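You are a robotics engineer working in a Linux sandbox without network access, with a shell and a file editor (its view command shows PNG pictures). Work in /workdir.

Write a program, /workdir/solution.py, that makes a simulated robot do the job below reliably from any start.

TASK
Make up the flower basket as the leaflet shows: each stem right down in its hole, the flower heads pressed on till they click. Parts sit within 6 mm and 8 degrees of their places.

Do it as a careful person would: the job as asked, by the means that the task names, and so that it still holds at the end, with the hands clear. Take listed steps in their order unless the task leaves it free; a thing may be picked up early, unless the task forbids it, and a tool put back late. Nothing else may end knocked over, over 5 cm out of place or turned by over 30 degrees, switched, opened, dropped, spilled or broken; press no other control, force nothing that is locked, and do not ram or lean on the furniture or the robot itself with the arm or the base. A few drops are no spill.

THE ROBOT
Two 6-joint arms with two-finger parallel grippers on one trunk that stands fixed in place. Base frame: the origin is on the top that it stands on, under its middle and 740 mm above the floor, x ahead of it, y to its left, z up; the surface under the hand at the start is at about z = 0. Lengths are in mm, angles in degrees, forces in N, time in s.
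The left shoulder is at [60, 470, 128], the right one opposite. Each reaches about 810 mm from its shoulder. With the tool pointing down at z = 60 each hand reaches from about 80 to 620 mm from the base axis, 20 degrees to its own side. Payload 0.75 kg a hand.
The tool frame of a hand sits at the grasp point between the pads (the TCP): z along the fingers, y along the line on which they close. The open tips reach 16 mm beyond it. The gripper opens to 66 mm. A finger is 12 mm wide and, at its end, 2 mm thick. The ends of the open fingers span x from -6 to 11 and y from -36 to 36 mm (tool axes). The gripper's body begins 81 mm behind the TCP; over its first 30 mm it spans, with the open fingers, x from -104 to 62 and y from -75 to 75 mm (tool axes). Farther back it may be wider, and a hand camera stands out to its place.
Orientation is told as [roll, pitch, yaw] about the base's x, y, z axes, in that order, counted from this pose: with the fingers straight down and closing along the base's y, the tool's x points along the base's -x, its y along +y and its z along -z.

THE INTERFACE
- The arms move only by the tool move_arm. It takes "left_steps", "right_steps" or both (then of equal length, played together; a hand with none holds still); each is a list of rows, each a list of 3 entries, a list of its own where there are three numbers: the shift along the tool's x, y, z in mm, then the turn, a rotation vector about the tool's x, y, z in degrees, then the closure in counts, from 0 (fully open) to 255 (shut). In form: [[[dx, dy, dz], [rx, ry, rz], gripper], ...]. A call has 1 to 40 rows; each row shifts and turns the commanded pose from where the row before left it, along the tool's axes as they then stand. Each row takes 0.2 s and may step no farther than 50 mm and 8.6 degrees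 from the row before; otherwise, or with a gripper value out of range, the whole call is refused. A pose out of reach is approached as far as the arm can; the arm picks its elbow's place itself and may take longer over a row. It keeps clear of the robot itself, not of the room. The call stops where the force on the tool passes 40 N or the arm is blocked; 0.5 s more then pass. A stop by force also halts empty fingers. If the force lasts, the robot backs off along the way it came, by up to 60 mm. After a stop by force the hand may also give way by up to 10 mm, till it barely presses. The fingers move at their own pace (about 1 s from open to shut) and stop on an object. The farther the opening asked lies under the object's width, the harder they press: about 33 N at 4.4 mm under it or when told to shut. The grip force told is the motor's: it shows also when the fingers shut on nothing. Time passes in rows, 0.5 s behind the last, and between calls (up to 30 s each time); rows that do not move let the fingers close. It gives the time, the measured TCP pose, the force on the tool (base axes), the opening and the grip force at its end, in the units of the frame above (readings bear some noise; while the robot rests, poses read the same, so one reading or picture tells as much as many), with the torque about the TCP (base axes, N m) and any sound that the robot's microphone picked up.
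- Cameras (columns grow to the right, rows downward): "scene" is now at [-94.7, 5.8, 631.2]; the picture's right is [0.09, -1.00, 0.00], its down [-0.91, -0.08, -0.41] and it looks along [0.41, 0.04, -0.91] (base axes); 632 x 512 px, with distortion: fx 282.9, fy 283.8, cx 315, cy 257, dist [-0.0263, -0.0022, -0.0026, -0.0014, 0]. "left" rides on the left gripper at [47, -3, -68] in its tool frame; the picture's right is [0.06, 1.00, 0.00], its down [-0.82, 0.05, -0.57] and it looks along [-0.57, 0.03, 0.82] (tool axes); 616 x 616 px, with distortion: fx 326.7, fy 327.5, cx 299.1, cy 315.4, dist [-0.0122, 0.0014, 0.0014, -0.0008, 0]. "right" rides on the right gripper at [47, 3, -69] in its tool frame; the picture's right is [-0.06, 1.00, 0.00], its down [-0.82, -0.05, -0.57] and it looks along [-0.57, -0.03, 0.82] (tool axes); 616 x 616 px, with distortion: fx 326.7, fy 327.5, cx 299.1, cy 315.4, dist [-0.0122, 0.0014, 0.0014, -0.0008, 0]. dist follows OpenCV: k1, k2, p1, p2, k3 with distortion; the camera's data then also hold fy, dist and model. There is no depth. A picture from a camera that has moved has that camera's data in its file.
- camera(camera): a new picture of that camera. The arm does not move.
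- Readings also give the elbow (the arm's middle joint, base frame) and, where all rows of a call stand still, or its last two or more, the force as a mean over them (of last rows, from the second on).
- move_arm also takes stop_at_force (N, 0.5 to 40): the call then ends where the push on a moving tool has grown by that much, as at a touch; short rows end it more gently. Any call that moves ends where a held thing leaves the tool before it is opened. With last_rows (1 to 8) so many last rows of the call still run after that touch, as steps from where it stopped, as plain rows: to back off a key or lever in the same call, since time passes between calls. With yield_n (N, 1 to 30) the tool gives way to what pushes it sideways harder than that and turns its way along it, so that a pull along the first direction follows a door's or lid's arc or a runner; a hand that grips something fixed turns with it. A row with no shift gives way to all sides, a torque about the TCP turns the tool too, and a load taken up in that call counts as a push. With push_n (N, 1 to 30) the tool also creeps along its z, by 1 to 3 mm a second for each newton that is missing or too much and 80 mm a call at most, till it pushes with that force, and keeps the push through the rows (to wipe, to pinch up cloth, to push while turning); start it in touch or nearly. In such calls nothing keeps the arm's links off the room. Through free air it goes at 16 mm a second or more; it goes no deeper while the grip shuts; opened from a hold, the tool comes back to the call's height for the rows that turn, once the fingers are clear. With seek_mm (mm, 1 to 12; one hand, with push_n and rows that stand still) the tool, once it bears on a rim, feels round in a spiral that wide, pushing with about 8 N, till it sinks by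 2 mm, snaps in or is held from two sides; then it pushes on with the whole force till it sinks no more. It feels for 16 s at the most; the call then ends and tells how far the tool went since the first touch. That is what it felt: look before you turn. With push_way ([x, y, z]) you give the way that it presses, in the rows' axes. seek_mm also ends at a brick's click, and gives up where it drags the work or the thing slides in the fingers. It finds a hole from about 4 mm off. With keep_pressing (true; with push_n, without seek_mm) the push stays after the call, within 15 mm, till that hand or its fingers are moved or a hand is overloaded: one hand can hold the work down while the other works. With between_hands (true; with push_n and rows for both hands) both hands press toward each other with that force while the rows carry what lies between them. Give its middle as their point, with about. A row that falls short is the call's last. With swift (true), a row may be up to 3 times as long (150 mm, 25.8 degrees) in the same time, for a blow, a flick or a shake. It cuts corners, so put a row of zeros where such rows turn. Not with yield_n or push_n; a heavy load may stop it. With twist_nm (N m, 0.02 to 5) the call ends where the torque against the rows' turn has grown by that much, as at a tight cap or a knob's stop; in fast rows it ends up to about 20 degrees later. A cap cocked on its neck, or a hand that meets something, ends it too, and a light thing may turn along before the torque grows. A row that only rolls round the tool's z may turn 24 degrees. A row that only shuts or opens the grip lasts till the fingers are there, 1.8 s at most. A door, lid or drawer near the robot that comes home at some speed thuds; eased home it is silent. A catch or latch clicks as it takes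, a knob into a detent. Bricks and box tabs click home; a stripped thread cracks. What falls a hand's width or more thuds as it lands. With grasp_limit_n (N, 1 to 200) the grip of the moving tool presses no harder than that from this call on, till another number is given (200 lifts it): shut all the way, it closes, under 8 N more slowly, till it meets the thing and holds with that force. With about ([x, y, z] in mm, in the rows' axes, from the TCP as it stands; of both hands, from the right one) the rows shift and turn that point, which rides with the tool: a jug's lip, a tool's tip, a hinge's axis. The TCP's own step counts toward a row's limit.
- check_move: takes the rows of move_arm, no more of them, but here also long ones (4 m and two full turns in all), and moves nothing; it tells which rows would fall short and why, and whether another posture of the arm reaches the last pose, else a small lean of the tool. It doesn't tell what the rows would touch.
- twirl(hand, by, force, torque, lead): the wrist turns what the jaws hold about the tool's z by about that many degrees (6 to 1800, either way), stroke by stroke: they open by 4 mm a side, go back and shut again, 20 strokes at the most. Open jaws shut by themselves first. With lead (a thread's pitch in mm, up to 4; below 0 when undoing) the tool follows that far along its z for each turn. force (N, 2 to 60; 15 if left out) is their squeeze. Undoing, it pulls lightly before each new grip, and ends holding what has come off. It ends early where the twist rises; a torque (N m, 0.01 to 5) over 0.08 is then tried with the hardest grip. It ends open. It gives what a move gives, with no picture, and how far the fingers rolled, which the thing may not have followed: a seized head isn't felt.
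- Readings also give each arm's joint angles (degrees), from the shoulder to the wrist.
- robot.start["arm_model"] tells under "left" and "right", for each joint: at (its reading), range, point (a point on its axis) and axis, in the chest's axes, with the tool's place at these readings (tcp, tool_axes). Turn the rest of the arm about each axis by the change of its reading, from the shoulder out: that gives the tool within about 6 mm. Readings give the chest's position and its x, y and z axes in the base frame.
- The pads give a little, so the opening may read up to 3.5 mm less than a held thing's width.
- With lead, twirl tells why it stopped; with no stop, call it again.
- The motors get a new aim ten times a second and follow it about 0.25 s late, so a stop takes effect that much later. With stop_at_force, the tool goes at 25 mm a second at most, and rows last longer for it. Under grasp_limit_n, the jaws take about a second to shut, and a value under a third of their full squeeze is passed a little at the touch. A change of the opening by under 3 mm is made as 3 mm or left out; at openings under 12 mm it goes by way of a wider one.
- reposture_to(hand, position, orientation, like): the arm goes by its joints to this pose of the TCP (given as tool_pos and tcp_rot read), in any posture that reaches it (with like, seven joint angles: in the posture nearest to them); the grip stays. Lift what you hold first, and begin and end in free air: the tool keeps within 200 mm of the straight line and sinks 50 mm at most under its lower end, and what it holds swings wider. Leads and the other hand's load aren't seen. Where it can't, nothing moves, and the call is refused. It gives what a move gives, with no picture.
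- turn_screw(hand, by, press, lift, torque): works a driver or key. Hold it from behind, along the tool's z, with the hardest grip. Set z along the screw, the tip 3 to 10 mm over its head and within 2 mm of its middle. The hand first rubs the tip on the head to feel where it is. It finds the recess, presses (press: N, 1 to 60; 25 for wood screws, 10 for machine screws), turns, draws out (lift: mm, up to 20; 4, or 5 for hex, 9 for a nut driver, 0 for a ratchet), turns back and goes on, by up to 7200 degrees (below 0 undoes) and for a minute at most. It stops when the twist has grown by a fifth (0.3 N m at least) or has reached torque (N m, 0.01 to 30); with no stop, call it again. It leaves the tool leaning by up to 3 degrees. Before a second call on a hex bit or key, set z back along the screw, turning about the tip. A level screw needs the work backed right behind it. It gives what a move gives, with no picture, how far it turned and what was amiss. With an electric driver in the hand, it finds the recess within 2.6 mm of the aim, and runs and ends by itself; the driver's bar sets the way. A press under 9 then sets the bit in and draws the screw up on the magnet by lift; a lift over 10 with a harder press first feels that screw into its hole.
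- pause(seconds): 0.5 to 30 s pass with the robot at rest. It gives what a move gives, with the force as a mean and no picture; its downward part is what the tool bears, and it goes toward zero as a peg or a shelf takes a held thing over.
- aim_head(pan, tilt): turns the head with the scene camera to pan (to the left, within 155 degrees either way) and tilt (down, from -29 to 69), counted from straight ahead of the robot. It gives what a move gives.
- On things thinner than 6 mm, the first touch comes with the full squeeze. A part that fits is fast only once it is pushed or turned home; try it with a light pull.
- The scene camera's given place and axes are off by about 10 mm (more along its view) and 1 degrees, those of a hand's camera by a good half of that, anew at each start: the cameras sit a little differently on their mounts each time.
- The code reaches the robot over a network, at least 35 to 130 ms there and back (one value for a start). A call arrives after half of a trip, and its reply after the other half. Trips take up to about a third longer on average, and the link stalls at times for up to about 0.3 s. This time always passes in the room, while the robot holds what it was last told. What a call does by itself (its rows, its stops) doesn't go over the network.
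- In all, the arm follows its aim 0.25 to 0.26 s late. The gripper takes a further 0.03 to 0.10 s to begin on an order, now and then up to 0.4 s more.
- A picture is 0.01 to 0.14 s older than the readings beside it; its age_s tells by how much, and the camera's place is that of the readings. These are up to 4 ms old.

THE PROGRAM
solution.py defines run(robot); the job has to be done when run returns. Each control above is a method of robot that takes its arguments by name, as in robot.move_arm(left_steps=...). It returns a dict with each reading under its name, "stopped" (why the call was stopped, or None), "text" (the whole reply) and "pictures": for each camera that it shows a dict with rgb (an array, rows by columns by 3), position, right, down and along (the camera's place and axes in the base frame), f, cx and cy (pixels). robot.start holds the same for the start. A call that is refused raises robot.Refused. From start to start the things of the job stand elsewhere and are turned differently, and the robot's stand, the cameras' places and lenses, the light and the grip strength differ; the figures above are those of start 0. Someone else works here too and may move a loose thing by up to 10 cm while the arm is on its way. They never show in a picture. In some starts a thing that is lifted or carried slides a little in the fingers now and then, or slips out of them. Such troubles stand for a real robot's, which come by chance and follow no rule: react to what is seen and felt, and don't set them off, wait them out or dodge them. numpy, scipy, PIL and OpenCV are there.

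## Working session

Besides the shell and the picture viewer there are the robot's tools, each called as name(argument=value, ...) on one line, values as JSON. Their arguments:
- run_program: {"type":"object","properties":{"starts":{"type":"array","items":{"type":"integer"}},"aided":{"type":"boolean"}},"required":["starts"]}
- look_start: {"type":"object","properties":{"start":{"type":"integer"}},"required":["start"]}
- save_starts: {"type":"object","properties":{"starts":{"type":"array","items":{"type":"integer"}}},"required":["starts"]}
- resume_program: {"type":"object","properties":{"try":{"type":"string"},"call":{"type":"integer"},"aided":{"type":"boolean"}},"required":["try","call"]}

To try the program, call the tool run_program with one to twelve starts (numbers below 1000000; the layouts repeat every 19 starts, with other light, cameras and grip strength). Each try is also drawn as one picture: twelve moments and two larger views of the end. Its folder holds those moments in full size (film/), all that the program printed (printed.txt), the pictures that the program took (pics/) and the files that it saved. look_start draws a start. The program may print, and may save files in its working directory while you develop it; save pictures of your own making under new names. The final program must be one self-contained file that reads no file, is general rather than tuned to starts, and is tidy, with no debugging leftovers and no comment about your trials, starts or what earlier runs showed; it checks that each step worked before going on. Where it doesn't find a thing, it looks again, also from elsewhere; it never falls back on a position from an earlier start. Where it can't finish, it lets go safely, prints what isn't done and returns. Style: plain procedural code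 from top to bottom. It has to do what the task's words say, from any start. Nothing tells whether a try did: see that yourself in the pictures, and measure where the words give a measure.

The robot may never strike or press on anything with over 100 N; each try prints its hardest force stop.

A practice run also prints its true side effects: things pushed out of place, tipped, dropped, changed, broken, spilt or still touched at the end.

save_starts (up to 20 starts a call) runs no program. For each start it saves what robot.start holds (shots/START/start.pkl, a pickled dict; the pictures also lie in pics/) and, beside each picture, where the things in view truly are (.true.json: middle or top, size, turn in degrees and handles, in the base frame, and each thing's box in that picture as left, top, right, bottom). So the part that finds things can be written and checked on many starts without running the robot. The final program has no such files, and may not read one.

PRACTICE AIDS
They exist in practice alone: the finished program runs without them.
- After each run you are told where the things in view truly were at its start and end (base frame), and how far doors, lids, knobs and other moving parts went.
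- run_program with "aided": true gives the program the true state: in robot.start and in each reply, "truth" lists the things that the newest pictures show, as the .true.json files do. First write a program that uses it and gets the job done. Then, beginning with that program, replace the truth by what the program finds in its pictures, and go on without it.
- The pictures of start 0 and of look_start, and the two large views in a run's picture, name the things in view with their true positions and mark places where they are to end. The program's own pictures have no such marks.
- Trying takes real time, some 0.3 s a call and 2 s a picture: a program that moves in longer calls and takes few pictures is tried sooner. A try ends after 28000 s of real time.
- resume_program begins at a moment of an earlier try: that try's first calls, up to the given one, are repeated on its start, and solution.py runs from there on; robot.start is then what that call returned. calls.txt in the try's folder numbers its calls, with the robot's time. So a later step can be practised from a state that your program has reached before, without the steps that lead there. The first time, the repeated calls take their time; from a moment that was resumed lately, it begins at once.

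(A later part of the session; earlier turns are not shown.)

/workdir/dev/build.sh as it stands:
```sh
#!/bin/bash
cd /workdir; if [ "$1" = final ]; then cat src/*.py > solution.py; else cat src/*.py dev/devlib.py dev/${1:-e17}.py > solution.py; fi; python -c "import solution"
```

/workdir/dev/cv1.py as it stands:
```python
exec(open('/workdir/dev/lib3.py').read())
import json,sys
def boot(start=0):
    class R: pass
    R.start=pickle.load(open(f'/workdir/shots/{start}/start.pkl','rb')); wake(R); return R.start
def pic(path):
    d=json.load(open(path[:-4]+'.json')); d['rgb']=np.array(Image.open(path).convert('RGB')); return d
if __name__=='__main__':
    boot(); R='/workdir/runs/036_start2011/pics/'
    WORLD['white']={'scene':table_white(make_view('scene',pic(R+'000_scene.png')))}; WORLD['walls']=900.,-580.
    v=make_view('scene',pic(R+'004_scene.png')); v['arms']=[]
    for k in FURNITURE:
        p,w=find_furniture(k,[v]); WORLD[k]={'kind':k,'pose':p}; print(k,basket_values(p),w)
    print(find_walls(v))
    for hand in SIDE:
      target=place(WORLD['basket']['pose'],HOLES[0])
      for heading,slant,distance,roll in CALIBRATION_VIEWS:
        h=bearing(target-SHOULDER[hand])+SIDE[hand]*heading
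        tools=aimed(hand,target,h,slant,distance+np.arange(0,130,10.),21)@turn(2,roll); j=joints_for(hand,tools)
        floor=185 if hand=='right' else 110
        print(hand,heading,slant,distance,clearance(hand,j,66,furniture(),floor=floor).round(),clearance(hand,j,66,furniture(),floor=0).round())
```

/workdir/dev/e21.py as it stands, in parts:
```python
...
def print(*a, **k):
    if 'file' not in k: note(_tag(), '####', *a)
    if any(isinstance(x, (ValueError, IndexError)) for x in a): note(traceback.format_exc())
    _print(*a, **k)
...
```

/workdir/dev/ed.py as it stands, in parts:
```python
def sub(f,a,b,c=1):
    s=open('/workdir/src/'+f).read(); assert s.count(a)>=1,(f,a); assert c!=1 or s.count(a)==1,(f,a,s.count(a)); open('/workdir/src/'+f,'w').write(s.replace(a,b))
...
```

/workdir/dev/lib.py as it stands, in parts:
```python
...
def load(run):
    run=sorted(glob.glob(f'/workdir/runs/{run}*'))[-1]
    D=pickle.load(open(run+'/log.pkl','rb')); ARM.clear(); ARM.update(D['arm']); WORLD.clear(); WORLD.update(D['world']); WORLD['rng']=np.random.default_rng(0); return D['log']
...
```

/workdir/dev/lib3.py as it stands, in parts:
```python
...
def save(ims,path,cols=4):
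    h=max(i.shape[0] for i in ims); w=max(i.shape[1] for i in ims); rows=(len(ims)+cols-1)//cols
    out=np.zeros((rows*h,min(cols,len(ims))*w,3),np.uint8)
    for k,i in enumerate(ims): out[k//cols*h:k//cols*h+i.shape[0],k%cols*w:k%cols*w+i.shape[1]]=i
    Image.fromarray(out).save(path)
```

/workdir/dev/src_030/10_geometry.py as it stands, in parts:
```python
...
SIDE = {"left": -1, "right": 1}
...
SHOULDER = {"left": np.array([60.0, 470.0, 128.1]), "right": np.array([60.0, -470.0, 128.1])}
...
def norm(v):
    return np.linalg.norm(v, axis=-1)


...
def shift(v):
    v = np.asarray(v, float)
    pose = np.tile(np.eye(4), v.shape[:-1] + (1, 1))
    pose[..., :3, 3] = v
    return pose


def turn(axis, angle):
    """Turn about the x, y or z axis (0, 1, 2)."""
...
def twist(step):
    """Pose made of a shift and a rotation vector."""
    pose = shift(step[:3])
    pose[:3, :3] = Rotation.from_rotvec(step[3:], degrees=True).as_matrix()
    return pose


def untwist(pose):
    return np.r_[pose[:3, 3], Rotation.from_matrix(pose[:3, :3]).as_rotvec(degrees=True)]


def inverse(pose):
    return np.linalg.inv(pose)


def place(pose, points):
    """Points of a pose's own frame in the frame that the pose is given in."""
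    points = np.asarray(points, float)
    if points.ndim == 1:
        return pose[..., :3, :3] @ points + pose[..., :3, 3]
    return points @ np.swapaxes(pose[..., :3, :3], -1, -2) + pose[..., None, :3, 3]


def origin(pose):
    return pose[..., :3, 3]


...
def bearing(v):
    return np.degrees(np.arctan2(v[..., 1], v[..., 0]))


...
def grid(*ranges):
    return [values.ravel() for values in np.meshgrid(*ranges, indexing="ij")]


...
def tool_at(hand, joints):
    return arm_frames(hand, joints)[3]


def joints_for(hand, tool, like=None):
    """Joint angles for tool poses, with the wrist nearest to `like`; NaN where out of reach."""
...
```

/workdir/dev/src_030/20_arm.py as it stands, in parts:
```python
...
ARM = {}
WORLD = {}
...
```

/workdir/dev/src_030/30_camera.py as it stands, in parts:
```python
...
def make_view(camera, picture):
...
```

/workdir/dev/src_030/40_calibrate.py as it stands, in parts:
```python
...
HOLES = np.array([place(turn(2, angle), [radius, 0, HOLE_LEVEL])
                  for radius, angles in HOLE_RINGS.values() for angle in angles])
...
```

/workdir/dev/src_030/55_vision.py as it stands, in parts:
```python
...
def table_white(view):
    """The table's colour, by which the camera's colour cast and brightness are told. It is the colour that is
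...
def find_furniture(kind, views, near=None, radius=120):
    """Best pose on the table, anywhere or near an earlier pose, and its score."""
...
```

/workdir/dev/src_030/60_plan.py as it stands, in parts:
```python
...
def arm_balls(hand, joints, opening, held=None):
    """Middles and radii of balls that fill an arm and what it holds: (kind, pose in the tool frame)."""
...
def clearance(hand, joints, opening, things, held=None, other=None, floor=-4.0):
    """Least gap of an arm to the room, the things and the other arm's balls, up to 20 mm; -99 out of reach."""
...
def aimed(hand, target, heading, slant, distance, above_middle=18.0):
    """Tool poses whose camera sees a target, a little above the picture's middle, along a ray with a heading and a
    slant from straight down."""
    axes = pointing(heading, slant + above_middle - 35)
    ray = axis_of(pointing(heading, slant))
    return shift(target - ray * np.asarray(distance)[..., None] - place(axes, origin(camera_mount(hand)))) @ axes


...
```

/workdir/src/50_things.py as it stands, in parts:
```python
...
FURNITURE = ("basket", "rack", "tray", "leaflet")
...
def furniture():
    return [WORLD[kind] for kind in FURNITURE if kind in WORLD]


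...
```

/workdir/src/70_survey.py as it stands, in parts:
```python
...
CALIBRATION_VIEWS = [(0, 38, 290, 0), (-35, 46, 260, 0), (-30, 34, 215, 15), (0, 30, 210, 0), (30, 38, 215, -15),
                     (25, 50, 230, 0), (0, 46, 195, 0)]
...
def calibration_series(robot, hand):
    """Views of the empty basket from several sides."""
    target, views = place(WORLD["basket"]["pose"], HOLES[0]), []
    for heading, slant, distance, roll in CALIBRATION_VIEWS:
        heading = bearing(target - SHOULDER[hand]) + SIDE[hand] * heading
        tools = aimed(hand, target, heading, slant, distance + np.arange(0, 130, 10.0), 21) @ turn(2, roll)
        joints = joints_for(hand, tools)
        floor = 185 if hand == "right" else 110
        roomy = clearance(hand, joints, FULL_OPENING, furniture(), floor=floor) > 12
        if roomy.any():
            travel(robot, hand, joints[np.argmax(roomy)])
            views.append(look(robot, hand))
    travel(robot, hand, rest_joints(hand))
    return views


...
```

```bash
cd /workdir && python - <<'E'
exec(open('dev/ed.py').read())
sub('70_survey.py','''    for heading, slant, distance, roll in CALIBRATION_VIEWS:
        heading = bearing(target - SHOULDER[hand]) + SIDE[hand] * heading
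        tools = aimed(hand, target, heading, slant, distance + np.arange(0, 130, 10.0), 21) @ turn(2, roll)
''','''    aside, steeper, farther = grid([0, 12, -12], [0, 6, 12, 18], np.arange(0, 130, 10.0))
    for heading, slant, distance, roll in CALIBRATION_VIEWS:
        heading = bearing(target - SHOULDER[hand]) + SIDE[hand] * heading
        tools = aimed(hand, target, heading + aside, slant - steeper, distance + farther, 21) @ turn(2, roll)
''')
E
cat > dev/cv2.py <<'E'
exec(open('/workdir/dev/cv1.py').read().split("if __name__")[0])
rng=np.random.default_rng(1)
for st in list(range(1000,1019)):
    S=boot(st); WORLD['white']={'scene':table_white(make_view('scene',S['pictures']['scene']))}; WORLD['walls']=900.,-580.
    T=json.load(open(glob.glob(f'/workdir/shots/{st}/pics/*scene.true.json')[0])); T=T if isinstance(T,list) else T.get('things',T)
    if st==1000: print({t['name'] for t in T})
    v=make_view('scene',S['pictures']['scene']); v['arms']=[]
    for k in FURNITURE: WORLD[k]={'kind':k,'pose':find_furniture(k,[v])[0]}
    b=[t for t in T if 'basket' in t['name']]
    if b: WORLD['basket']['pose']=shift(np.r_[b[0]['centre'][:2],0])
    base=WORLD['basket']['pose']; out=[]
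    for rep in range(6):
        WORLD['basket']['pose']=shift(np.r_[rng.uniform(-70,70,2)*(rep>0),0])@base; n=[]
        for hand in SIDE:
            target=place(WORLD['basket']['pose'],HOLES[0]); c=0
            aside, steeper, farther = grid([0, 12, -12], [0, 6, 12, 18], np.arange(0, 130, 10.0))
            for heading,slant,distance,roll in CALIBRATION_VIEWS:
                h=bearing(target-SHOULDER[hand])+SIDE[hand]*heading
                j=joints_for(hand,aimed(hand,target,h+aside,slant-steeper,distance+farther,21)@turn(2,roll))
                c+=(clearance(hand,j,66,furniture(),floor=185 if hand=='right' else 110)>12).any()
            n.append(int(c))
        out.append(n)
    print(st,origin(base)[:2],out)
E
python dev/cv2.py; ls runs/036_start2000/pics/*.png | xargs -n1 basename | sed 's/.png//' | sort -n | tr '\n' ' ' | sed 's/_left/L/g;s/_right/R/g;s/_scene/S/g'; python - <<'E'
L=[l.split() for l in open('/workdir/runs/036_start2000/calls.txt')]
for a,b in zip(L,L[1:]):
    if b[3]=='reposture_to' and float(b[1])-float(a[1])>3: print(a,b)
E
```

```text
000L 000R 000S 004S 006L 008L 010L 013L 015L 017L 019L 023R 025R 028R 030R 032R 034R 037R 039S 042L 045L 048R 051R 053R 056S 059R 063R 067R 072R 080R 081S 084L 087R 088S 090L 107R 108L 116S 119R 128R 129S 131L 133R 134S 136L 146R 147L 153R 170S 173R 175R 177R 181R 196S 199R 201R 203R 207R 214R 215S 217L 219R 220S 222L 238R 239L 243R 251R 252S 254L 256R 257S 259L 275R 276L 279R 290R 291S 294L 296R 297S 299L 315R 316L 320R 327R 328S 330L 332R 333S 335L 343R 344L 348R 358R 359S 362L 364R 365S 367L 382R 383L 388R 398R 399S 401L 403R 404S 406L 421R 422L 425R 433R 434S 436L 438R 439S 441L 451R 452L 455L 464L 465S 468R 470L 471S 475R 479R 492L 493R 498L 506L 507S 509R 511L 512S 514R 518R 535L 536R 540L 547L 548S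 550R 552L 553S 555R 558R 568L 569R 573L 586L 587S 589R 591L 592S 594R 603L 604R 607L 614L 615S 617R 619L 620S 622R 626R 636L 637R 640L 647L 648S 652R 654L 655S 657R 661R 671L 672R 676R 684R 685S 688L 690R 691S 693L 696L 706R 707L 710L 712L 714L ['35', '29.8', 's', 'camera'] ['36', '33.2', 's', 'reposture_to']
['40', '37.1', 's', 'camera'] ['41', '40.5', 's', 'reposture_to']
['45', '44.4', 's', 'camera'] ['46', '48.5', 's', 'reposture_to']
['47', '48.5', 's', 'camera'] ['48', '52.8', 's', 'reposture_to']
['49', '52.8', 's', 'camera'] ['50', '56.5', 's', 'reposture_to']
['139', '165.9', 's', 'reposture_to'] ['140', '170.0', 's', 'reposture_to']
['160', '199.0', 's', 'move_arm'] ['161', '202.1', 's', 'reposture_to']
['509', '606.4', 's', 'camera'] ['510', '609.7', 's', 'reposture_to']Traceback (most recent call last):
  File "/workdir/dev/cv2.py", line 1, in <module>
    exec(open('/workdir/dev/cv1.py').read().split("if __name__")[0])
    ~~~~^^^^^^^^^^^^^^^^^^^^^^^^^^^^^^^^^^^^^^^^^^^^^^^^^^^^^^^^^^^^
  File "<string>", line 1, in <module>
  File "<string>", line 1, in <module>
  File "<string>", line 1, in <module>
  File "<string>", line 3, in <module>
  File "/workdir/src/10_geometry.py", line 8, in <module>
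    import cv2
  File "/workdir/dev/cv2.py", line 4, in <module>
    S=boot(st); WORLD['white']={'scene':table_white(make_view('scene',S['pictures']['scene']))}; WORLD['walls']=900.,-580.
                                        ~~~~~~~~~~~^^^^^^^^^^^^^^^^^^^^^^^^^^^^^^^^^^^^^^^^^^^
  File "/workdir/src/55_vision.py", line 19, in table_white
    colours = sample(cv2.blur(view["rgb"].astype(np.float32), (3, 3)), pixels[in_picture(view, pixels)]) + 4
                     ^^^^^^^^
AttributeError: module 'cv2' has no attribute 'blur' (consider renaming '/workdir/dev/cv2.py' if it has the same name as a library you intended to import)
```

```bash
cd /workdir && mv dev/cv2.py dev/calplan.py && rm -rf dev/__pycache__/cv2* && python dev/calplan.py; sed -n 100,122p runs/036_start2000/calls.txt | tr '\n' ';'; ls runs/036_start2000/film; cat > /tmp/a.py <<'E'
exec(open('/workdir/dev/lib3.py').read())
R='/workdir/runs/036_start2000/pics/'
ims=[np.array(Image.open(R+f).convert('RGB')) for f in ('056_scene.png','107_right.png','116_scene.png','119_right.png')]
save(ims,'/tmp/a.png',2)
E
python /tmp/a.py
```

```text
{'cosmos head', 'lily', 'foam-filled basket', 'leaf sprig', 'pompom head', 'short stem', 'long stem'}
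1000 [279. -35.] [[7, 7], [7, 7], [7, 7], [7, 7], [7, 7], [7, 7]]
1001 [335.  16.] [[7, 7], [7, 7], [7, 7], [7, 7], [7, 7], [7, 7]]
1002 [302.  32.] [[7, 7], [7, 7], [7, 7], [7, 7], [7, 7], [7, 7]]
1003 [293.  26.] [[7, 7], [7, 7], [7, 7], [7, 7], [7, 7], [7, 7]]
1004 [286. -74.] [[7, 7], [7, 7], [7, 7], [7, 6], [7, 7], [7, 7]]
1005 [272.  20.] [[7, 7], [7, 7], [7, 7], [7, 7], [7, 7], [7, 7]]
1006 [283.  15.] [[7, 7], [7, 7], [7, 7], [7, 7], [7, 7], [7, 7]]
1007 [270.  28.] [[7, 7], [7, 7], [7, 7], [7, 7], [7, 7], [7, 7]]
1008 [274. -11.] [[7, 7], [7, 7], [7, 7], [7, 7], [7, 7], [7, 7]]
1009 [314.  40.] [[7, 7], [7, 7], [7, 7], [7, 7], [7, 7], [7, 7]]
1010 [327.  47.] [[7, 7], [7, 7], [7, 7], [7, 7], [7, 7], [7, 7]]
1011 [323.  31.] [[7, 7], [7, 7], [7, 7], [7, 7], [7, 7], [7, 7]]
1012 [327.  31.] [[7, 7], [7, 7], [7, 7], [7, 7], [7, 7], [7, 7]]
1013 [338.  -6.] [[7, 7], [7, 7], [7, 7], [7, 7], [7, 7], [7, 7]]
1014 [304.  37.] [[7, 7], [7, 7], [7, 7], [7, 7], [7, 7], [7, 7]]
1015 [334.   5.] [[7, 7], [7, 7], [7, 7], [7, 7], [7, 7], [7, 7]]
1016 [324. -83.] [[7, 7], [7, 7], [7, 7], [7, 7], [7, 7], [7, 7]]
1017 [266.   9.] [[7, 7], [7, 7], [7, 7], [7, 7], [7, 7], [7, 7]]
1018 [302. -75.] [[7, 7], [7, 7], [7, 7], [7, 7], [7, 7], [7, 7]]
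100 117.0 s move_arm;101 118.9 s reposture_to;102 119.0 s camera;103 120.8 s move_arm;104 122.7 s move_arm;105 123.9 s move_arm;106 126.0 s move_arm;107 128.0 s reposture_to;108 129.2 s reposture_to;109 129.2 s camera;110 129.3 s camera;111 131.4 s reposture_to;112 131.5 s camera;113 134.1 s move_arm;114 134.1 s camera;115 134.2 s camera;116 135.1 s reposture_to;117 135.1 s camera;118 136.7 s move_arm;119 137.9 s move_arm;120 138.8 s move_arm;121 140.6 s move_arm;122 142.8 s move_arm;00_0s.png
01_64s.png
02_123s.png
03_180s.png
04_280s.png
05_383s.png
06_470s.png
07_546s.png
08_646s.png
09_684s.png
10_730s.png
11_802s.png
```

View /tmp/a.png

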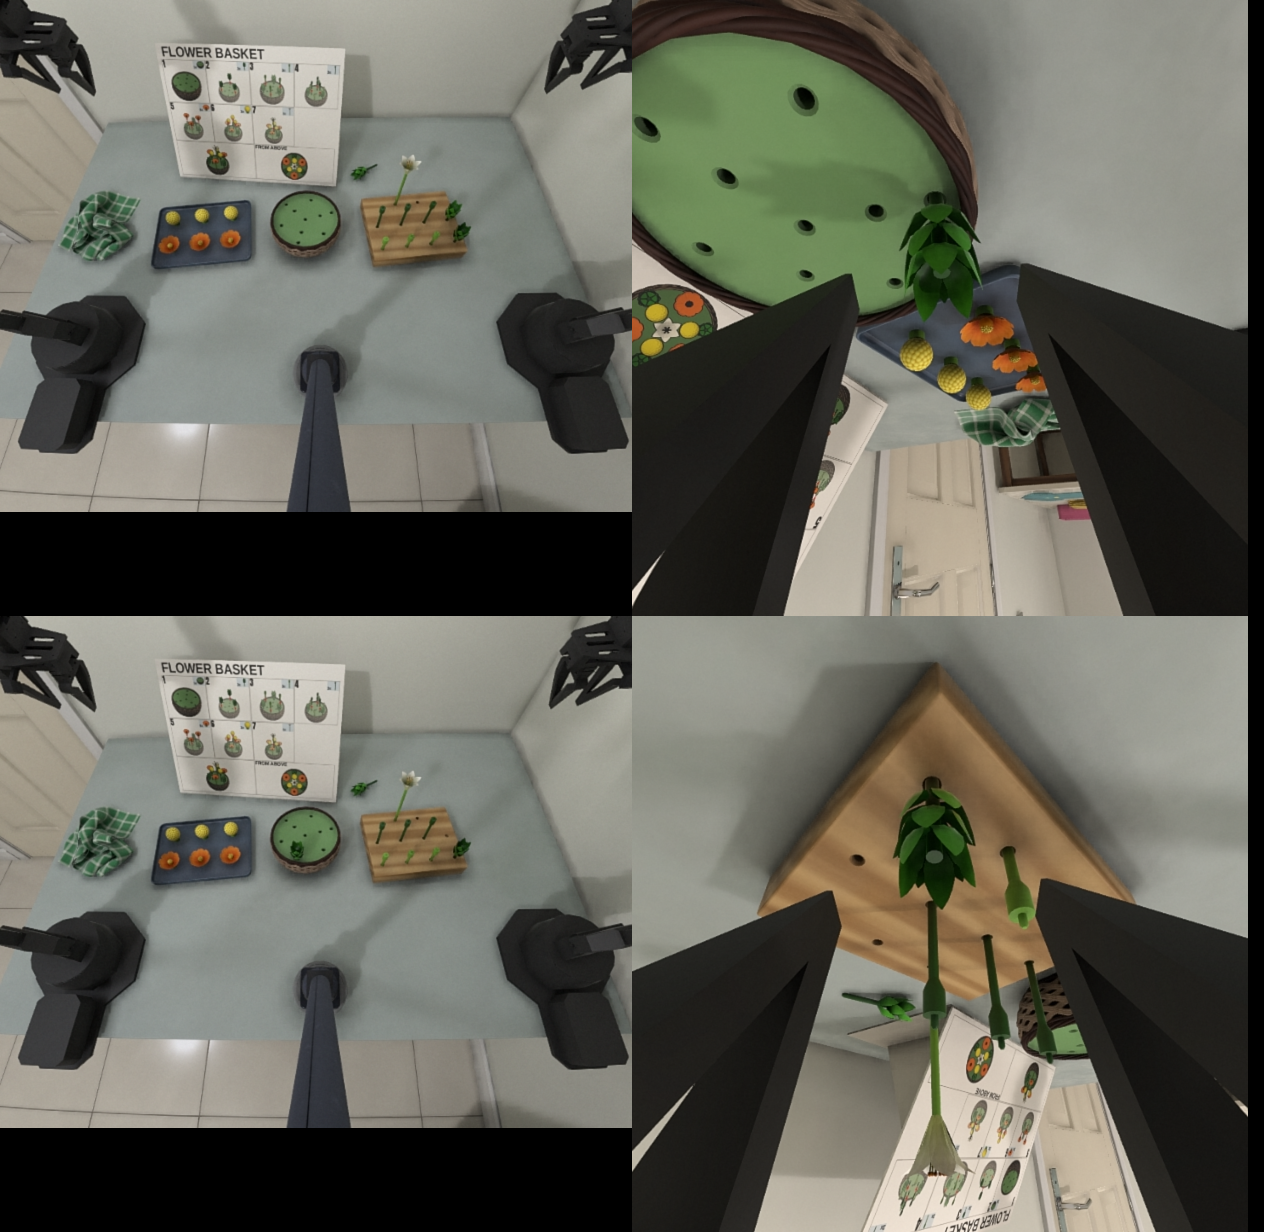

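```bash
cd /workdir && sed -n 88,102p runs/036_start2000/calls.txt | tr '\n' ';'; cat dev/e17.py > dev/e22.py; echo "CAP = 200" >> dev/e22.py; dev/build.sh e22; cat dev/mv.py
```

```text
88 100.5 s move_arm;89 101.8 s move_arm;90 103.8 s move_arm;91 106.0 s move_arm;92 106.0 s camera;93 106.1 s camera;94 108.3 s move_arm;95 109.8 s reposture_to;96 111.7 s reposture_to;97 113.8 s reposture_to;98 115.8 s reposture_to;99 115.8 s camera;100 117.0 s move_arm;101 118.9 s reposture_to;102 119.0 s camera;import pickle,sys,glob,numpy as np
D=pickle.load(open(glob.glob(f'/workdir/runs/{sys.argv[1]}')[0]+'/log.pkl','rb'))
rs=[tuple(map(int,a.split('-'))) for a in sys.argv[2:]]
for m in D['moves']:
    if any(a<=m['n']<=b for a,b in rs):
        r=m['r']; h=m['kw'].get('hand') or ('left' if 'left_steps' in m['kw'] else 'right')
        print(m['n'],'/'.join(b for b in m['by'][-4:] if b!='g'),h,m['kw'].get('grasp_limit_n',''),'w',r[h+'_width'],'ff',r[h+'_finger_force'],'pos',r[h+'_tool_pos'],'F',r[h+'_force'],r.get('heard',''),(r['stopped'] or '')[:60])
```

run_program(starts=[2000,2011], aided=true)

```text
start 2000: the program ran to its end; ended at 200 s after 162 calls; force stops 0; side effects: sprig is still touched; picture: runs/037_start2000/film.png
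truly, at the start (base frame, mm): foam-filled basket middle [327.0, 31.0, 31.0], turned 77.0 degrees; short stem middle [260.0, -140.0, 44.0], turned -84.0 degrees; long stem middle [318.0, -134.0, 59.0], turned -84.0 degrees; leaf sprig middle [278.0, -304.0, 48.0], turned -84.0 degrees; short stem middle [266.0, -195.0, 44.0], turned -84.0 degrees; long stem middle [324.0, -189.0, 59.0], turned -84.0 degrees; leaf sprig middle [514.0, -125.0, 10.0], turned -143.0 degrees; short stem middle [272.0, -249.0, 44.0], turned -84.0 degrees; long stem middle [330.0, -243.0, 59.0], turned -84.0 degrees; leaf sprig middle [336.0, -298.0, 48.0], turned -8.0 degrees; lily middle [381.0, -183.0, 89.0], turned -84.0 degrees; cosmos head middle [279.0, 345.0, 17.0], turned -84.0 degrees; pompom head middle [353.0, 352.0, 24.0], turned -84.0 degrees; cosmos head middle [286.0, 275.0, 17.0], turned -84.0 degrees; pompom head middle [360.0, 282.0, 24.0], turned -84.0 degrees; cosmos head middle [293.0, 205.0, 17.0], turned -84.0 degrees
truly, at the end (base frame, mm): foam-filled basket middle [328.0, 32.0, 31.0], turned 77.0 degrees; short stem middle [261.0, -140.0, 44.0], turned -84.0 degrees; long stem middle [318.0, -133.0, 59.0], turned -84.0 degrees; leaf sprig middle [370.0, 78.0, 66.0], turned -89.0 degrees; short stem middle [267.0, -194.0, 44.0], turned -84.0 degrees; long stem middle [324.0, -188.0, 59.0], turned -84.0 degrees; leaf sprig middle [345.0, -28.0, 113.0], turned 95.0 degrees; short stem middle [273.0, -249.0, 44.0], turned -84.0 degrees; long stem middle [331.0, -243.0, 59.0], turned -84.0 degrees; leaf sprig middle [268.0, 46.0, 66.0], turned 30.0 degrees; lily middle [381.0, -182.0, 89.0], turned -84.0 degrees; cosmos head middle [279.0, 345.0, 17.0],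 turned -84.0 degrees; pompom head middle [353.0, 352.0, 24.0], turned -84.0 degrees; cosmos head middle [286.0, 275.0, 17.0], turned -84.0 degrees; pompom head middle [360.0, 282.0, 24.0], turned -84.0 degrees; cosmos head middle [293.0, 205.0, 17.0], turned -84.0 degrees
 line 2229, in look
    v = _look(robot, camera)
  File "solution.py", line 374, in look
    reply = robot.camera(camera=camera)
  File "solution.py", line 2219, in call
    if s.t > CAP: raise SystemError('dev time cap')
                  ^^^^^^^^^^^^^^^^^^^^^^^^^^^^^^^^^
SystemError: dev time cap

set 2 snaps 0 cpu 23 wall 482

start 2011: the program ran to its end; ended at 201 s after 166 calls; force stops 0; side effects: sprig is still touched; picture: runs/037_start2011/film.png
truly, at the start (base frame, mm): foam-filled basket middle [286.0, -74.0, 31.0], turned -26.0 degrees; short stem middle [202.0, -230.0, 44.0], turned -87.0 degrees; long stem middle [260.0, -227.0, 59.0], turned -87.0 degrees; leaf sprig middle [200.0, -390.0, 50.0], turned -119.0 degrees; short stem middle [205.0, -285.0, 44.0], turned -87.0 degrees; long stem middle [263.0, -282.0, 59.0], turned -87.0 degrees; leaf sprig middle [332.0, -395.0, 44.0], turned -13.0 degrees; short stem middle [208.0, -340.0, 44.0], turned -87.0 degrees; long stem middle [266.0, -337.0, 59.0], turned -87.0 degrees; leaf sprig middle [350.0, -179.0, 10.0], turned 44.0 degrees; lily middle [320.0, -279.0, 89.0], turned -87.0 degrees; cosmos head middle [234.0, 240.0, 17.0], turned -94.0 degrees; pompom head middle [307.0, 235.0, 24.0], turned -94.0 degrees; cosmos head middle [229.0, 170.0, 17.0], turned -94.0 degrees; pompom head middle [303.0, 165.0, 24.0], turned -94.0 degrees; cosmos head middle [225.0, 100.0, 17.0], turned -94.0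 degrees
truly, at the end (base frame, mm): foam-filled basket middle [286.0, -74.0, 31.0], turned -26.0 degrees; short stem middle [200.0, -230.0, 44.0], turned -86.0 degrees; long stem middle [258.0, -227.0, 59.0], turned -86.0 degrees; leaf sprig middle [313.0, -18.0, 66.0], turned -54.0 degrees; short stem middle [203.0, -285.0, 44.0], turned -86.0 degrees; long stem middle [261.0, -282.0, 59.0], turned -86.0 degrees; leaf sprig middle [224.0, -77.0, 66.0], turned 34.0 degrees; short stem middle [207.0, -340.0, 44.0], turned -86.0 degrees; long stem middle [265.0, -336.0, 59.0], turned -86.0 degrees; leaf sprig middle [321.0, -126.0, 102.0], turned 162.0 degrees; lily middle [318.0, -279.0, 89.0], turned -86.0 degrees; cosmos head middle [234.0, 240.0, 17.0], turned -94.0 degrees; pompom head middle [307.0, 235.0, 24.0], turned -94.0 degrees; cosmos head middle [229.0, 170.0, 17.0], turned -94.0 degrees; pompom head middle [303.0, 165.0, 24.0], turned -94.0 degrees; cosmos head middle [225.0, 100.0, 17.0], turned -94.0 degrees
first:first + 40]}, **options))
                          ~~~~~~~~~~~~~~^^^^^^^^^^^^^^^^^^^^^^^^^^^^^^^^^^^^^^^^^^^^^^^^^^^^^^^^
  File "solution.py", line 2219, in call
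    if s.t > CAP: raise SystemError('dev time cap')
                  ^^^^^^^^^^^^^^^^^^^^^^^^^^^^^^^^^
SystemError: dev time cap

set 2 snaps 0 cpu 27 wall 498
```

```bash
cd /workdir && grep -e prepare -e choose -e '!!' -e '####' runs/037_start2000/notes.txt runs/037_start2011/notes.txt | cut -c1-260; grep -h -i "blocked" runs/0[23]*/notes.txt | head; grep -l -i "blocked" runs/0[23]*/notes.txt; python - <<'E'
exec(open('/workdir/dev/lib3.py').read())
D=pickle.load(open('/workdir/runs/037_start2000/log.pkl','rb'))
ARM.update(D['end'][0]); WORLD.update(D['end'][1])
for m in D['moves']:
    if m['name']=='reposture_to' and m['kw']['hand']=='right' and 60<m['n']<125:
        r=m['r']; print(m['n'],r['right_joint angles'],r['right_elbow'],r['right_force'], clearance('right',m['aim']['right'],66,[]))
E
```

```text
runs/037_start2000/notes.txt:[56 t63] prepare leaf sprig [ 517.82 -125.16   13.66] tilt 87.6 n=16 walls (np.float64(744.0), np.float64(-588.0)) basket [330.7   31.54 -73.04] cpu 12.0
runs/037_start2000/notes.txt:[56 t63] choose_grip == leaf sprig [ 341.1  -299.71   48.32] tilt 0.2 hold ['right', 65.0, 20.0, 9.0] worth 8.5 open 48 lean 20 
runs/037_start2000/notes.txt:[87 t101] choose_grip == leaf sprig [ 282.96 -305.39   48.18] tilt 0.2 hold ['right', 65.0, 30.0, 9.0] worth 8.0 open 48 lean 30 
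runs/037_start2000/notes.txt:[118 t138] choose_grip == leaf sprig [ 517.82 -125.16   13.66] tilt 87.6 hold ['right', 65.0, 100.0, 12.5] worth -1.7 open 48 lean 17 cpu 1.8
runs/037_start2000/notes.txt:[145 t179] choose_grip == leaf sprig [ 409.68 -473.53   13.04] tilt 77.6 hold ['right', 65.0, 60.0, 12.5] worth 3.6 open 48 lean 21 
runs/037_start2000/notes.txt:[162 t200] ####  line 2229, in look
runs/037_start2000/notes.txt:[162 t200] #### set 2 snaps 0 cpu 23 wall 482
runs/037_start2011/notes.txt:[72 t87] prepare leaf sprig [ 330.87 -400.12   42.77] tilt 79.6; leaf sprig [ 351.91 -185.41    9.91] tilt 80.8; leaf sprig [ 198.86 -394.32   49.04] tilt 90.8 n=16 walls (np.float64(680.0), np.float64(-688.0)) basket [ 288.94  -78
runs/037_start2011/notes.txt:[72 t87] choose_grip == leaf sprig [ 198.86 -394.32   49.04] tilt 90.8 hold ['right', 65.0, 50.0, 12.5] worth 5.4 open 48 lean 41 
runs/037_start2011/notes.txt:[99 t120] choose_grip == leaf sprig [ 330.87 -400.12   42.77] tilt 79.6 hold ['right', 65.0, 40.0, 12.5] worth 1.5 open 48 lean 44 
runs/037_start2011/notes.txt:[135 t165] choose_grip == leaf sprig [ 351.91 -185.41    9.91] tilt 80.8 hold ['right', 65.0, 40.0, 12.5] worth -2.9 open 37 lean 42 
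runs/037_start2011/notes.txt:[166 t201] #### first:first + 40]}, **options))
runs/037_start2011/notes.txt:[166 t201] #### set 2 snaps 0 cpu 27 wall 498
!! 50 stopped (right hand): the arm was blocked; the commanded pose is now the measured one
[50 t53] #### Trouble: the arm stopped on its way: stopped (right hand): the arm was blocked; the commanded pose is now the measured one
!! 910 stopped (right hand): the arm was blocked; the commanded pose is now the measured one
[910 t1254] #### Trouble: the arm stopped on its way: stopped (right hand): the arm was blocked; the commanded pose is now the measured one
!! 973 stopped (right hand): the arm was blocked (upper arm on something outside); the commanded pose is now the measured one
[973 t1342] #### Trouble: the arm stopped on its way: stopped (right hand): the arm was blocked (upper arm on something outside); the commanded pose is now the measured one
!! 988 stopped (right hand): the arm was blocked (upper arm on something outside); the commanded pose is now the measured one
[988 t1238] #### Trouble: the arm stopped on its way: stopped (right hand): the arm was blocked (upper arm on something outside); the commanded pose is now the measured one
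runs/021_start8/notes.txt
runs/028_start75/notes.txt
runs/029_start82/notes.txt
65 [26.9, -10.3, 0.0, 89.2, 14.5, 55.1, -15.3] [63.9, -468.0, 434.0] [-5.2, -2.9, -5.0] 20.0
66 [67.6, 26.5, 0.0, 66.6, 1.7, 68.0, -0.6] [131.1, -297.0, 370.0] [-4.7, -10.9, -3.5] 20.0
89 [38.9, -11.2, 0.0, 104.7, 15.5, 67.8, -31.4] [59.9, -469.9, 434.0] [6.6, 5.9, 2.9] 20.0
90 [16.3, -32.5, 0.0, 144.6, 30.2, 50.3, -62.2] [-47.0, -501.1, 413.0] [5.7, 1.7, 1.7] 20.0
96 [50.4, -9.2, 0.0, 91.9, 8.4, 66.2, -31.9] [67.0, -462.0, 434.0] [-4.3, -5.6, -5.8] 20.0
97 [60.3, 37.1, 0.0, 45.3, -0.3, 68.9, 2.8] [173.1, -270.9, 331.1] [-8.6, -14.8, -5.1] 20.0
120 [37.9, 30.7, 0.0, 60.2, 3.6, 59.6, -26.2] [221.1, -344.9, 356.0] [13.4, 10.1, 1.5] 20.0
121 [28.3, 38.7, 0.0, 44.5, 9.7, 56.1, -77.0] [265.9, -358.9, 324.9] [-13.1, -6.9, -3.2] 20.0
122 [33.1, 36.1, 0.0, 67.0, 15.6, 66.9, -97.2] [248.1, -347.0, 335.2] [12.1, 8.6, -1.2] 20.0
```

```bash
cd /workdir && cat > /tmp/b.py <<'E'
exec(open('/workdir/dev/lib3.py').read())
for run,ns in (('021_start8',[50]),('028_start75',[910,973]),('029_start82',[988])):
    D=pickle.load(open(f'/workdir/runs/{run}/log.pkl','rb'))
    ARM.update(D['end'][0]); WORLD.update(D['end'][1]); print(run,WORLD['walls'])
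    for m in D['moves']:
        if any(n-1<=m['n']<=n for n in ns):
            r=m['r']; print(m['n'],m['name'],m['kw'].get('hand'),r['right_joint angles'],'aim',m['aim']['right'],'elbow',r['right_elbow'],'tcp',r['right_tool_pos'],r['right_force'],(r['stopped'] or '')[22:80],'room',clearance('right',m['aim']['right'],66,[]))
# all folded postures reached without block
rows=[]
for f in sorted(glob.glob('/workdir/runs/02[6-9]*/log.pkl')):
    D=pickle.load(open(f,'rb')); w=D['end'][1]['walls'][1]
    for m in D['moves']:
        r=m['r']; q=r['right_joint angles']
        rows.append((r['right_elbow'][1]-w,q[0],q[1],q[3],w,f.split('/')[-2],m['n'],bool(r['stopped'] and 'block' in r['stopped'])))
rows.sort(); seen=set()
for x in rows:
    if x[5] not in seen and len(seen)<14: seen.add(x[5]); print(x)
print(sorted(rows,key=lambda x:-x[3])[:3]); print(sorted(rows,key=lambda x:x[2])[:3])
E
python /tmp/b.py
```

```text
021_start8 (np.float64(736.0), np.float64(-584.0))Traceback (most recent call last):
  File "/tmp/b.py", line 5, in <module>
    for m in D['moves']:
             ~^^^^^^^^^
KeyError: 'moves'
```

```bash
cd /workdir && sed -i "s/('021_start8',\[50\]),//" /tmp/b.py && python /tmp/b.py; grep -n -B4 -A2 "blocked" runs/021_start8/notes.txt | cut -c1-200 | head -20
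```

```text
028_start75 (np.float64(680.0), np.float64(-584.0))
909 reposture_to right [17.1, -21.5, 0.0, 118.5, 2.2, 76.7, 101.6] aim [ 16.83 -20.79 118.52   2.22  77.87  95.34] elbow [7.9, -486.0, 429.1] tcp [310.7, -385.2, 194.1] [7.6, 2.7, 2.6]  room 20.0
910 reposture_to right [25.5, -34.2, 0.0, 124.1, -1.7, 78.8, 23.3] aim [ 13.55 -43.37 129.05  15.3   79.87 -47.24] elbow [-48.0, -521.0, 409.9] tcp [260.7, -380.8, 214.2] [-3.6, -1.0, -5.3] the arm was blocked; the commanded pose is now the measure room 20.0
973 reposture_to right [17.4, -47.7, 0.0, 131.7, 4.9, 80.4, -23.4] aim [ 21.48 -19.48 117.14   0.05  96.69  54.47] elbow [-114.2, -523.8, 374.2] tcp [217.4, -403.3, 213.6] [-0.7, -26.4, -4.7] the arm was blocked (upper arm on something outside); the  room 20.0
029_start82 (np.float64(736.0), np.float64(-632.0))
988 reposture_to right [40.5, -42.4, 0.0, 125.6, 1.4, 90.6, -42.2] aim [ 63.6  -14.05 118.62   4.35  94.6   90.89] elbow [-60.1, -573.1, 390.0] tcp [179.5, -361.5, 226.6] [2.4, 1.7, 0.9] the arm was blocked (upper arm on something outside); the  room 20.0
(np.float64(58.89999999999998), 40.5, -42.4, 125.6, np.float64(-632.0), '029_start82', 988, True)
(np.float64(60.200000000000045), 17.4, -47.7, 131.7, np.float64(-584.0), '028_start75', 973, True)
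(np.float64(71.0), 16.2, -38.8, 121.3, np.float64(-580.0), '029_start94', 198, False)
(np.float64(74.0), 22.6, -31.1, 127.6, np.float64(-584.0), '026_start36', 56, False)
(np.float64(76.0), 22.1, -28.4, 140.2, np.float64(-580.0), '029_start100', 92, False)
(np.float64(76.89999999999998), 30.7, -26.4, 140.4, np.float64(-588.0), '026_start23', 263, False)
(np.float64(77.10000000000002), 27.8, -27.8, 141.1, np.float64(-588.0), '027_start38', 59, False)
(np.float64(77.10000000000002), 31.4, -24.5, 138.5, np.float64(-584.0), '028_start61', 257, False)
(np.float64(78.0), 29.1, -45.8, 145.1, np.float64(-632.0), '029_start77', 265, False)
(np.float64(78.10000000000002), 30.7, -27.5, 141.1, np.float64(-592.0), '026_start33', 257, False)
(np.float64(78.89999999999998), 32.8, -41.4, 143.3, np.float64(-632.0), '026_start31', 241, False)
(np.float64(79.0), 30.4, -41.8, 118.6, np.float64(-628.0), '027_start50', 84, False)
(np.float64(79.79999999999995), 29.1, -44.9, 144.6, np.float64(-632.0), '027_start39', 361, False)
(np.float64(79.89999999999998), 21.1, -27.2, 145.2, np.float64(-580.0), '029_start86', 389, False)
[(np.float64(106.10000000000002), 17.3, -18.6, 156.2, np.float64(-588.0), '026_start37', 126, False), (np.float64(114.10000000000002), -9.0, -16.5, 155.6, np.float64(-580.0), '029_start86', 116, False), (np.float64(100.10000000000002), 15.8, -20.8, 155.3, np.float64(-584.0), '028_start61', 363, False)]
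[(np.float64(142.0), 24.2, -48.7, 146.3, np.float64(-688.0), '027_start54', 288, False), (np.float64(126.0), 30.0, -48.4, 146.2, np.float64(-688.0), '027_start54', 654, False), (np.float64(60.200000000000045), 17.4, -47.7, 131.7, np.float64(-584.0), '028_start75', 973, True)]
2-[38 t34] > survey rack
3-[48 t50] prepare  n=16 walls (np.float64(736.0), np.float64(-584.0)) basket [340.63   3.36 169.29] cpu 6.2
4-[48 t50] choose_grip == leaf sprig [ 333.34 -305.09   47.35] tilt 0.6 hold ['right', 65.0, 20.0, 9.0] worth 8.5 open 48 lean 19 
5-!! 50 the right upper arm leant on something, up to 17 N
6:!! 50 stopped (right hand): the arm was blocked; the commanded pose is now the measured one
7:[50 t53] #### Trouble: the arm stopped on its way: stopped (right hand): the arm was blocked; the commanded pose is now the measured one
8-[50 t53] > take_stock 
9-!! 51 the right upper arm leant on something, up to 6 N
```

```bash
cd /workdir && cat > /tmp/b.py <<'E'
exec(open('/workdir/dev/lib3.py').read())
rows=[]
for f in sorted(glob.glob('/workdir/runs/02[6-9]*/log.pkl'))+glob.glob('/workdir/runs/037*/log.pkl'):
    D=pickle.load(open(f,'rb')); M=D['moves']
    for a,m in zip(M,M[1:]):
        if m['name']=='reposture_to' and m['n']==a['n']+1 and not m['r']['stopped']:
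            h=m['kw']['hand']; s=np.delete(a['r'][h+'_joint angles'],2); g=np.delete(m['r'][h+'_joint angles'],2)
            rows.append(np.r_[m['r']['time_s']-a['r']['time_s'],s,g,h=='right',int(f.split('start')[1].split('/')[0]),m['n']])
R=np.array(rows); np.save('/tmp/R.npy',R); print(R.shape)
d=abs(R[:,7:13]-R[:,1:7])
import matplotlib; matplotlib.use('Agg'); import matplotlib.pyplot as P
f,a=P.subplots(1,2,figsize=(13,6)); c=np.minimum(R[:,2],R[:,8])
a[0].scatter(d.max(1),R[:,0],c=c,s=6,cmap='jet'); s=a[1].scatter((d*[1,1,1,.5,.5,.5]).max(1),R[:,0],c=c,s=6,cmap='jet'); P.colorbar(s)
for x in a: x.set_ylim(0,6)
P.savefig('/tmp/a.png',dpi=80)
E
python /tmp/b.py
```

```text
(5153, 16)Traceback (most recent call last):
  File "/tmp/b.py", line 11, in <module>
    import matplotlib; matplotlib.use('Agg'); import matplotlib.pyplot as P
    ^^^^^^^^^^^^^^^^^
ModuleNotFoundError: No module named 'matplotlib'
```

View /tmp/a.png

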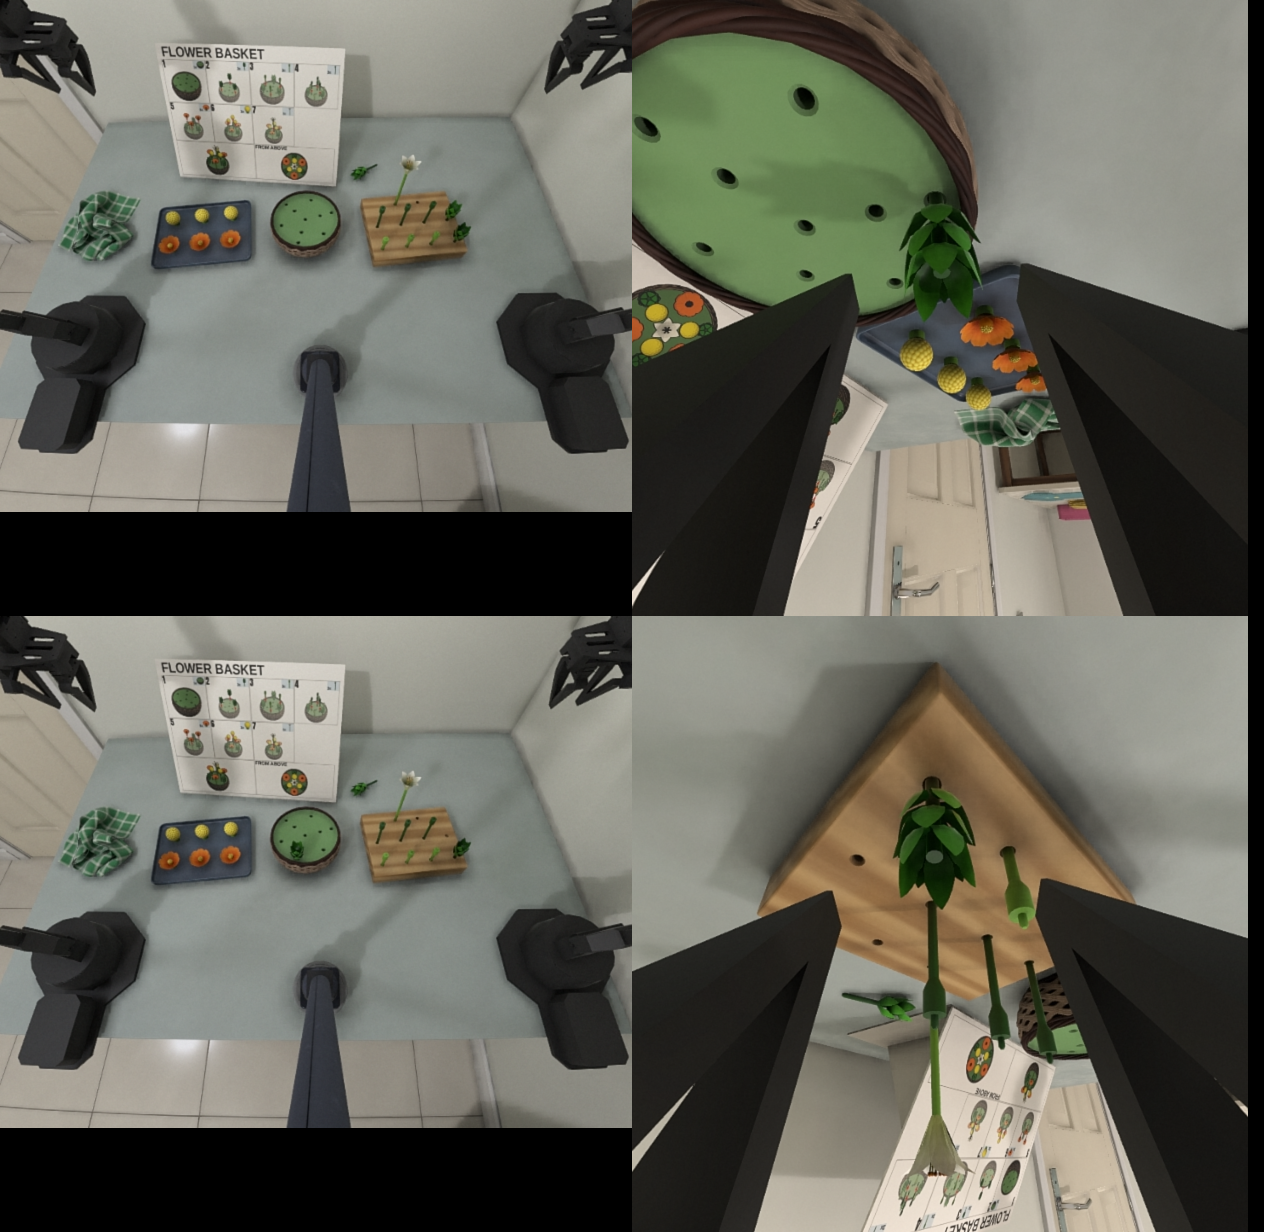

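```bash
cd /workdir && cat > /tmp/b.py <<'E'
exec(open('/workdir/dev/lib3.py').read())
for f in sorted(glob.glob('/workdir/runs/02[4-9]*/log.pkl')):
    D=pickle.load(open(f,'rb')); M=D.get('moves',[])
    for a,m in zip(M,M[1:]):
        if m['name']=='reposture_to' and m['r']['stopped']:
            h=m['kw']['hand']; s=np.delete(a['r'][h+'_joint angles'],2); e=np.delete(m['r'][h+'_joint angles'],2); g=np.delete(m['kw']['like'],2)
            P=np.linspace(s,g,200); i=norm(P-e).argmin()
            C=np.linspace(origin(tool_at(h,s)),origin(tool_at(h,g)),200); k=norm(C-origin(tool_at(h,e))).argmin()
            print(f.split('/')[-2],m['n'],m['r']['stopped'][20:48],'joint-line',i//2,(e-P[i]).round(),'cart-line',k//2,norm(C[k]-origin(tool_at(h,e))).round(),'d',(g-s).round(),'dt %.1f'%(m['r']['time_s']-a['r']['time_s']))
R=np.load('/tmp/R.npy'); d=abs(R[:,7:13]-R[:,1:7]); x=d.max(1)
for lo in range(0,220,20):
    k=(x>=lo)&(x<lo+20)
    if k.any(): print(lo,k.sum(),np.percentile(R[k,0],[0,10,50,90,99]))
E
python /tmp/b.py
```

```text
028_start75 910 : the arm was blocked; the c joint-line 51 [ 10.  -1.   0. -11.   0.  -1.] cart-line 61 3.0 d [  -4.  -22.   11.   13.    3. -149.] dt 2.0
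028_start75 973 : the arm was blocked (upper joint-line 26 [ 4. -7.  4. -8. -6.  2.] cart-line 38 18.0 d [ 10.  28. -14. -18.  13. 108.] dt 1.5
029_start82 988 : the arm was blocked (upper joint-line 20 [ 4. -6.  3. -5. -5.  0.] cart-line 12 5.0 d [ 34.  28.  -5.  -3.  -1. 168.] dt 1.7
0 511 [0.9 1.  1.1 1.2 1.5]
20 1459 [1.  1.2 1.4 1.6 1.8]
40 1421 [1.3 1.5 1.7 2.  2.3]
60 886 [1.5 1.7 2.  2.3 2.6]
80 362 [1.8 1.9 2.  2.5 2.8]
100 234 [2.  2.1 2.2 2.8 3.2]
120 122 [2.3  2.31 2.5  3.09 3.48]
140 97 [2.6  2.6  2.7  2.9  3.72]
160 30 [2.8  2.8  2.9  3.1  3.17]
180 11 [3.1  3.1  3.2  3.3  3.39]
200 6 [3.4  3.45 3.5  4.   4.36]
```

```bash
cd /workdir && cat > /tmp/b.py <<'E'
exec(open('/workdir/dev/lib3.py').read())
def slerp_path(h,s,g,n=100):
    A,B=tool_at(h,s),tool_at(h,g); w=untwist(inverse(A)@B); out=[]; like=s
    for u in np.linspace(0,1,n):
        like=joints_for(h,A@twist(w*u),like); out.append(like)
    return np.array(out)
for f in sorted(glob.glob('/workdir/runs/02[89]*/log.pkl')):
    D=pickle.load(open(f,'rb')); M=D.get('moves',[])
    for a,m in zip(M,M[1:]):
        if m['name']=='reposture_to' and m['r']['stopped']:
            h=m['kw']['hand']; s=np.delete(a['r'][h+'_joint angles'],2); e=np.delete(m['r'][h+'_joint angles'],2); g=np.delete(m['kw']['like'],2)
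            P=slerp_path(h,s,g); i=np.nanargmin(norm(P-e)); print(m['n'],i,(e-P[i]).round(1),'end',(P[-1]-g).round())
R=np.load('/tmp/R.npy'); rng=np.random.default_rng(0); out=[]
for r in R[rng.permutation(len(R))[:900]]:
    h='right' if r[13] else 'left'; s,g=r[1:7],r[7:13]
    P=slerp_path(h,s,g,20); J=np.linspace(s,g,20)
    ok=not np.isnan(P).any() and abs(P[-1]-g).max()<2
    dev=norm(arm_balls(h,P,66)[0]-arm_balls(h,J,66)[0]).max() if ok else -1
    tipdev=norm(origin(tool_at(h,P))-origin(tool_at(h,J))).max() if ok else -1
    out.append((r[0],abs(g-s).max(),abs(np.diff(P,axis=0)).max(1).sum() if ok else -1,norm(origin(tool_at(h,s))-origin(tool_at(h,g))),dev,tipdev,norm(np.diff(origin(tool_at(h,J)),axis=0)).sum()))
O=np.array(out); ok=O[:,4]>=0; print('line ok',ok.mean(),'dev',np.percentile(O[ok,4],[25,50,75,90,99]),'tip',np.percentile(O[ok,5],[25,50,75,90,99]))
np.save('/tmp/O.npy',O)
print(O[ok][np.argsort(-(O[ok,2]-O[ok,1]))[:14]].round(1)); print(O[~ok][:10].round(1))
E
python /tmp/b.py; grep -h -m3 -i "reposture\|straight\|by its joints" runs/01*/replies.txt | head -5 | cut -c1-300
```

```text
910 54 [ 6.3  2.3 -3.1 -6.8  5.4 -1.6] end [ 0. -0.  0.  0. -0. -0.]
973 21 [-2.9 -3.6  2.2 -3.2 -2.   0. ] end [-0. -0.  0. -0. -0. -0.]
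988 16 [-2.2 -1.8  0.6  0.  -2.3  0.2] end [-0. -0.  0. -0. -0. -0.]
line ok 0.9711111111111111 dev [ 10.07  21.45  45.99  71.09 106.31] tip [ 7.23 16.66 34.4  56.78 92.95]
[[  2.4  72.9 310.8 260.   75.1  68.3 301.8]
 [  1.4  24.7  86.3  45.    3.7   3.6  45.5]
 [  2.4  81.5 126.6 408.2  98.   83.6 441.2]
 [  2.7  76.4 117.1 311.2  39.7  25.6 316.7]
 [  2.3  75.1 111.4 199.9  59.5  29.8 206.3]
 [  2.3  92.4 122.3 290.4  76.5  44.7 308.7]
 [  2.3  87.8 116.5 236.8  56.4  24.  237.1]
 [  2.1  78.  106.5 136.   54.2  27.3 136.6]
 [  2.9 172.5 200.5 453.  136.4  70.  479.4]
 [  2.4  85.6 112.9  83.   46.6  45.7 128.3]
 [  2.   59.1  85.1 516.9  93.9  93.7 557.7]
 [  2.   59.1  85.1 516.6  93.9  93.7 557.4]
 [  1.9  58.7  84.5 516.1  93.2  93.  556.5]
 [  2.   58.7  84.2 516.4  93.1  92.9 556.6]]
[[  3.  175.1  -1.  473.4  -1.   -1.  494. ]
 [  3.9 237.2  -1.  117.2  -1.   -1.  118.2]
 [  3.6 227.2  -1.   99.3  -1.   -1.   99.6]
 [  2.9 109.1  -1.   70.4  -1.   -1.  316.5]
 [  1.9  53.   -1.   62.9  -1.   -1.   69.2]
 [  2.5 133.2  -1.  431.6  -1.   -1.  468.6]
 [  1.9  83.4  -1.   65.6  -1.   -1.   67.9]
 [  4.2 268.9  -1.  142.5  -1.   -1.  159.8]
 [  3.2 185.5  -1.  107.4  -1.   -1.  108.8]
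 [  3.2 132.9  -1.   69.3  -1.   -1.  349.3]]
# 1 reposture_to {'hand': 'left', 'position': [340, 270, 290], 'orientation': [0, -15, -30]}
# 2 reposture_to {'hand': 'right', 'position': [340, -270, 290], 'orientation': [0, -15, 30]}
# 1 reposture_to {'hand': 'left', 'position': [340.0, 270.0, 290.0], 'orientation': [0, -15, -30]}
# 2 reposture_to {'hand': 'right', 'position': [334.0, 6.0, 205.0], 'orientation': [0, -25, 58]}
# 28 reposture_to {'hand': 'right', 'position': [334.0, 6.0, 135.0], 'orientation': [0, -25, 58]}
```

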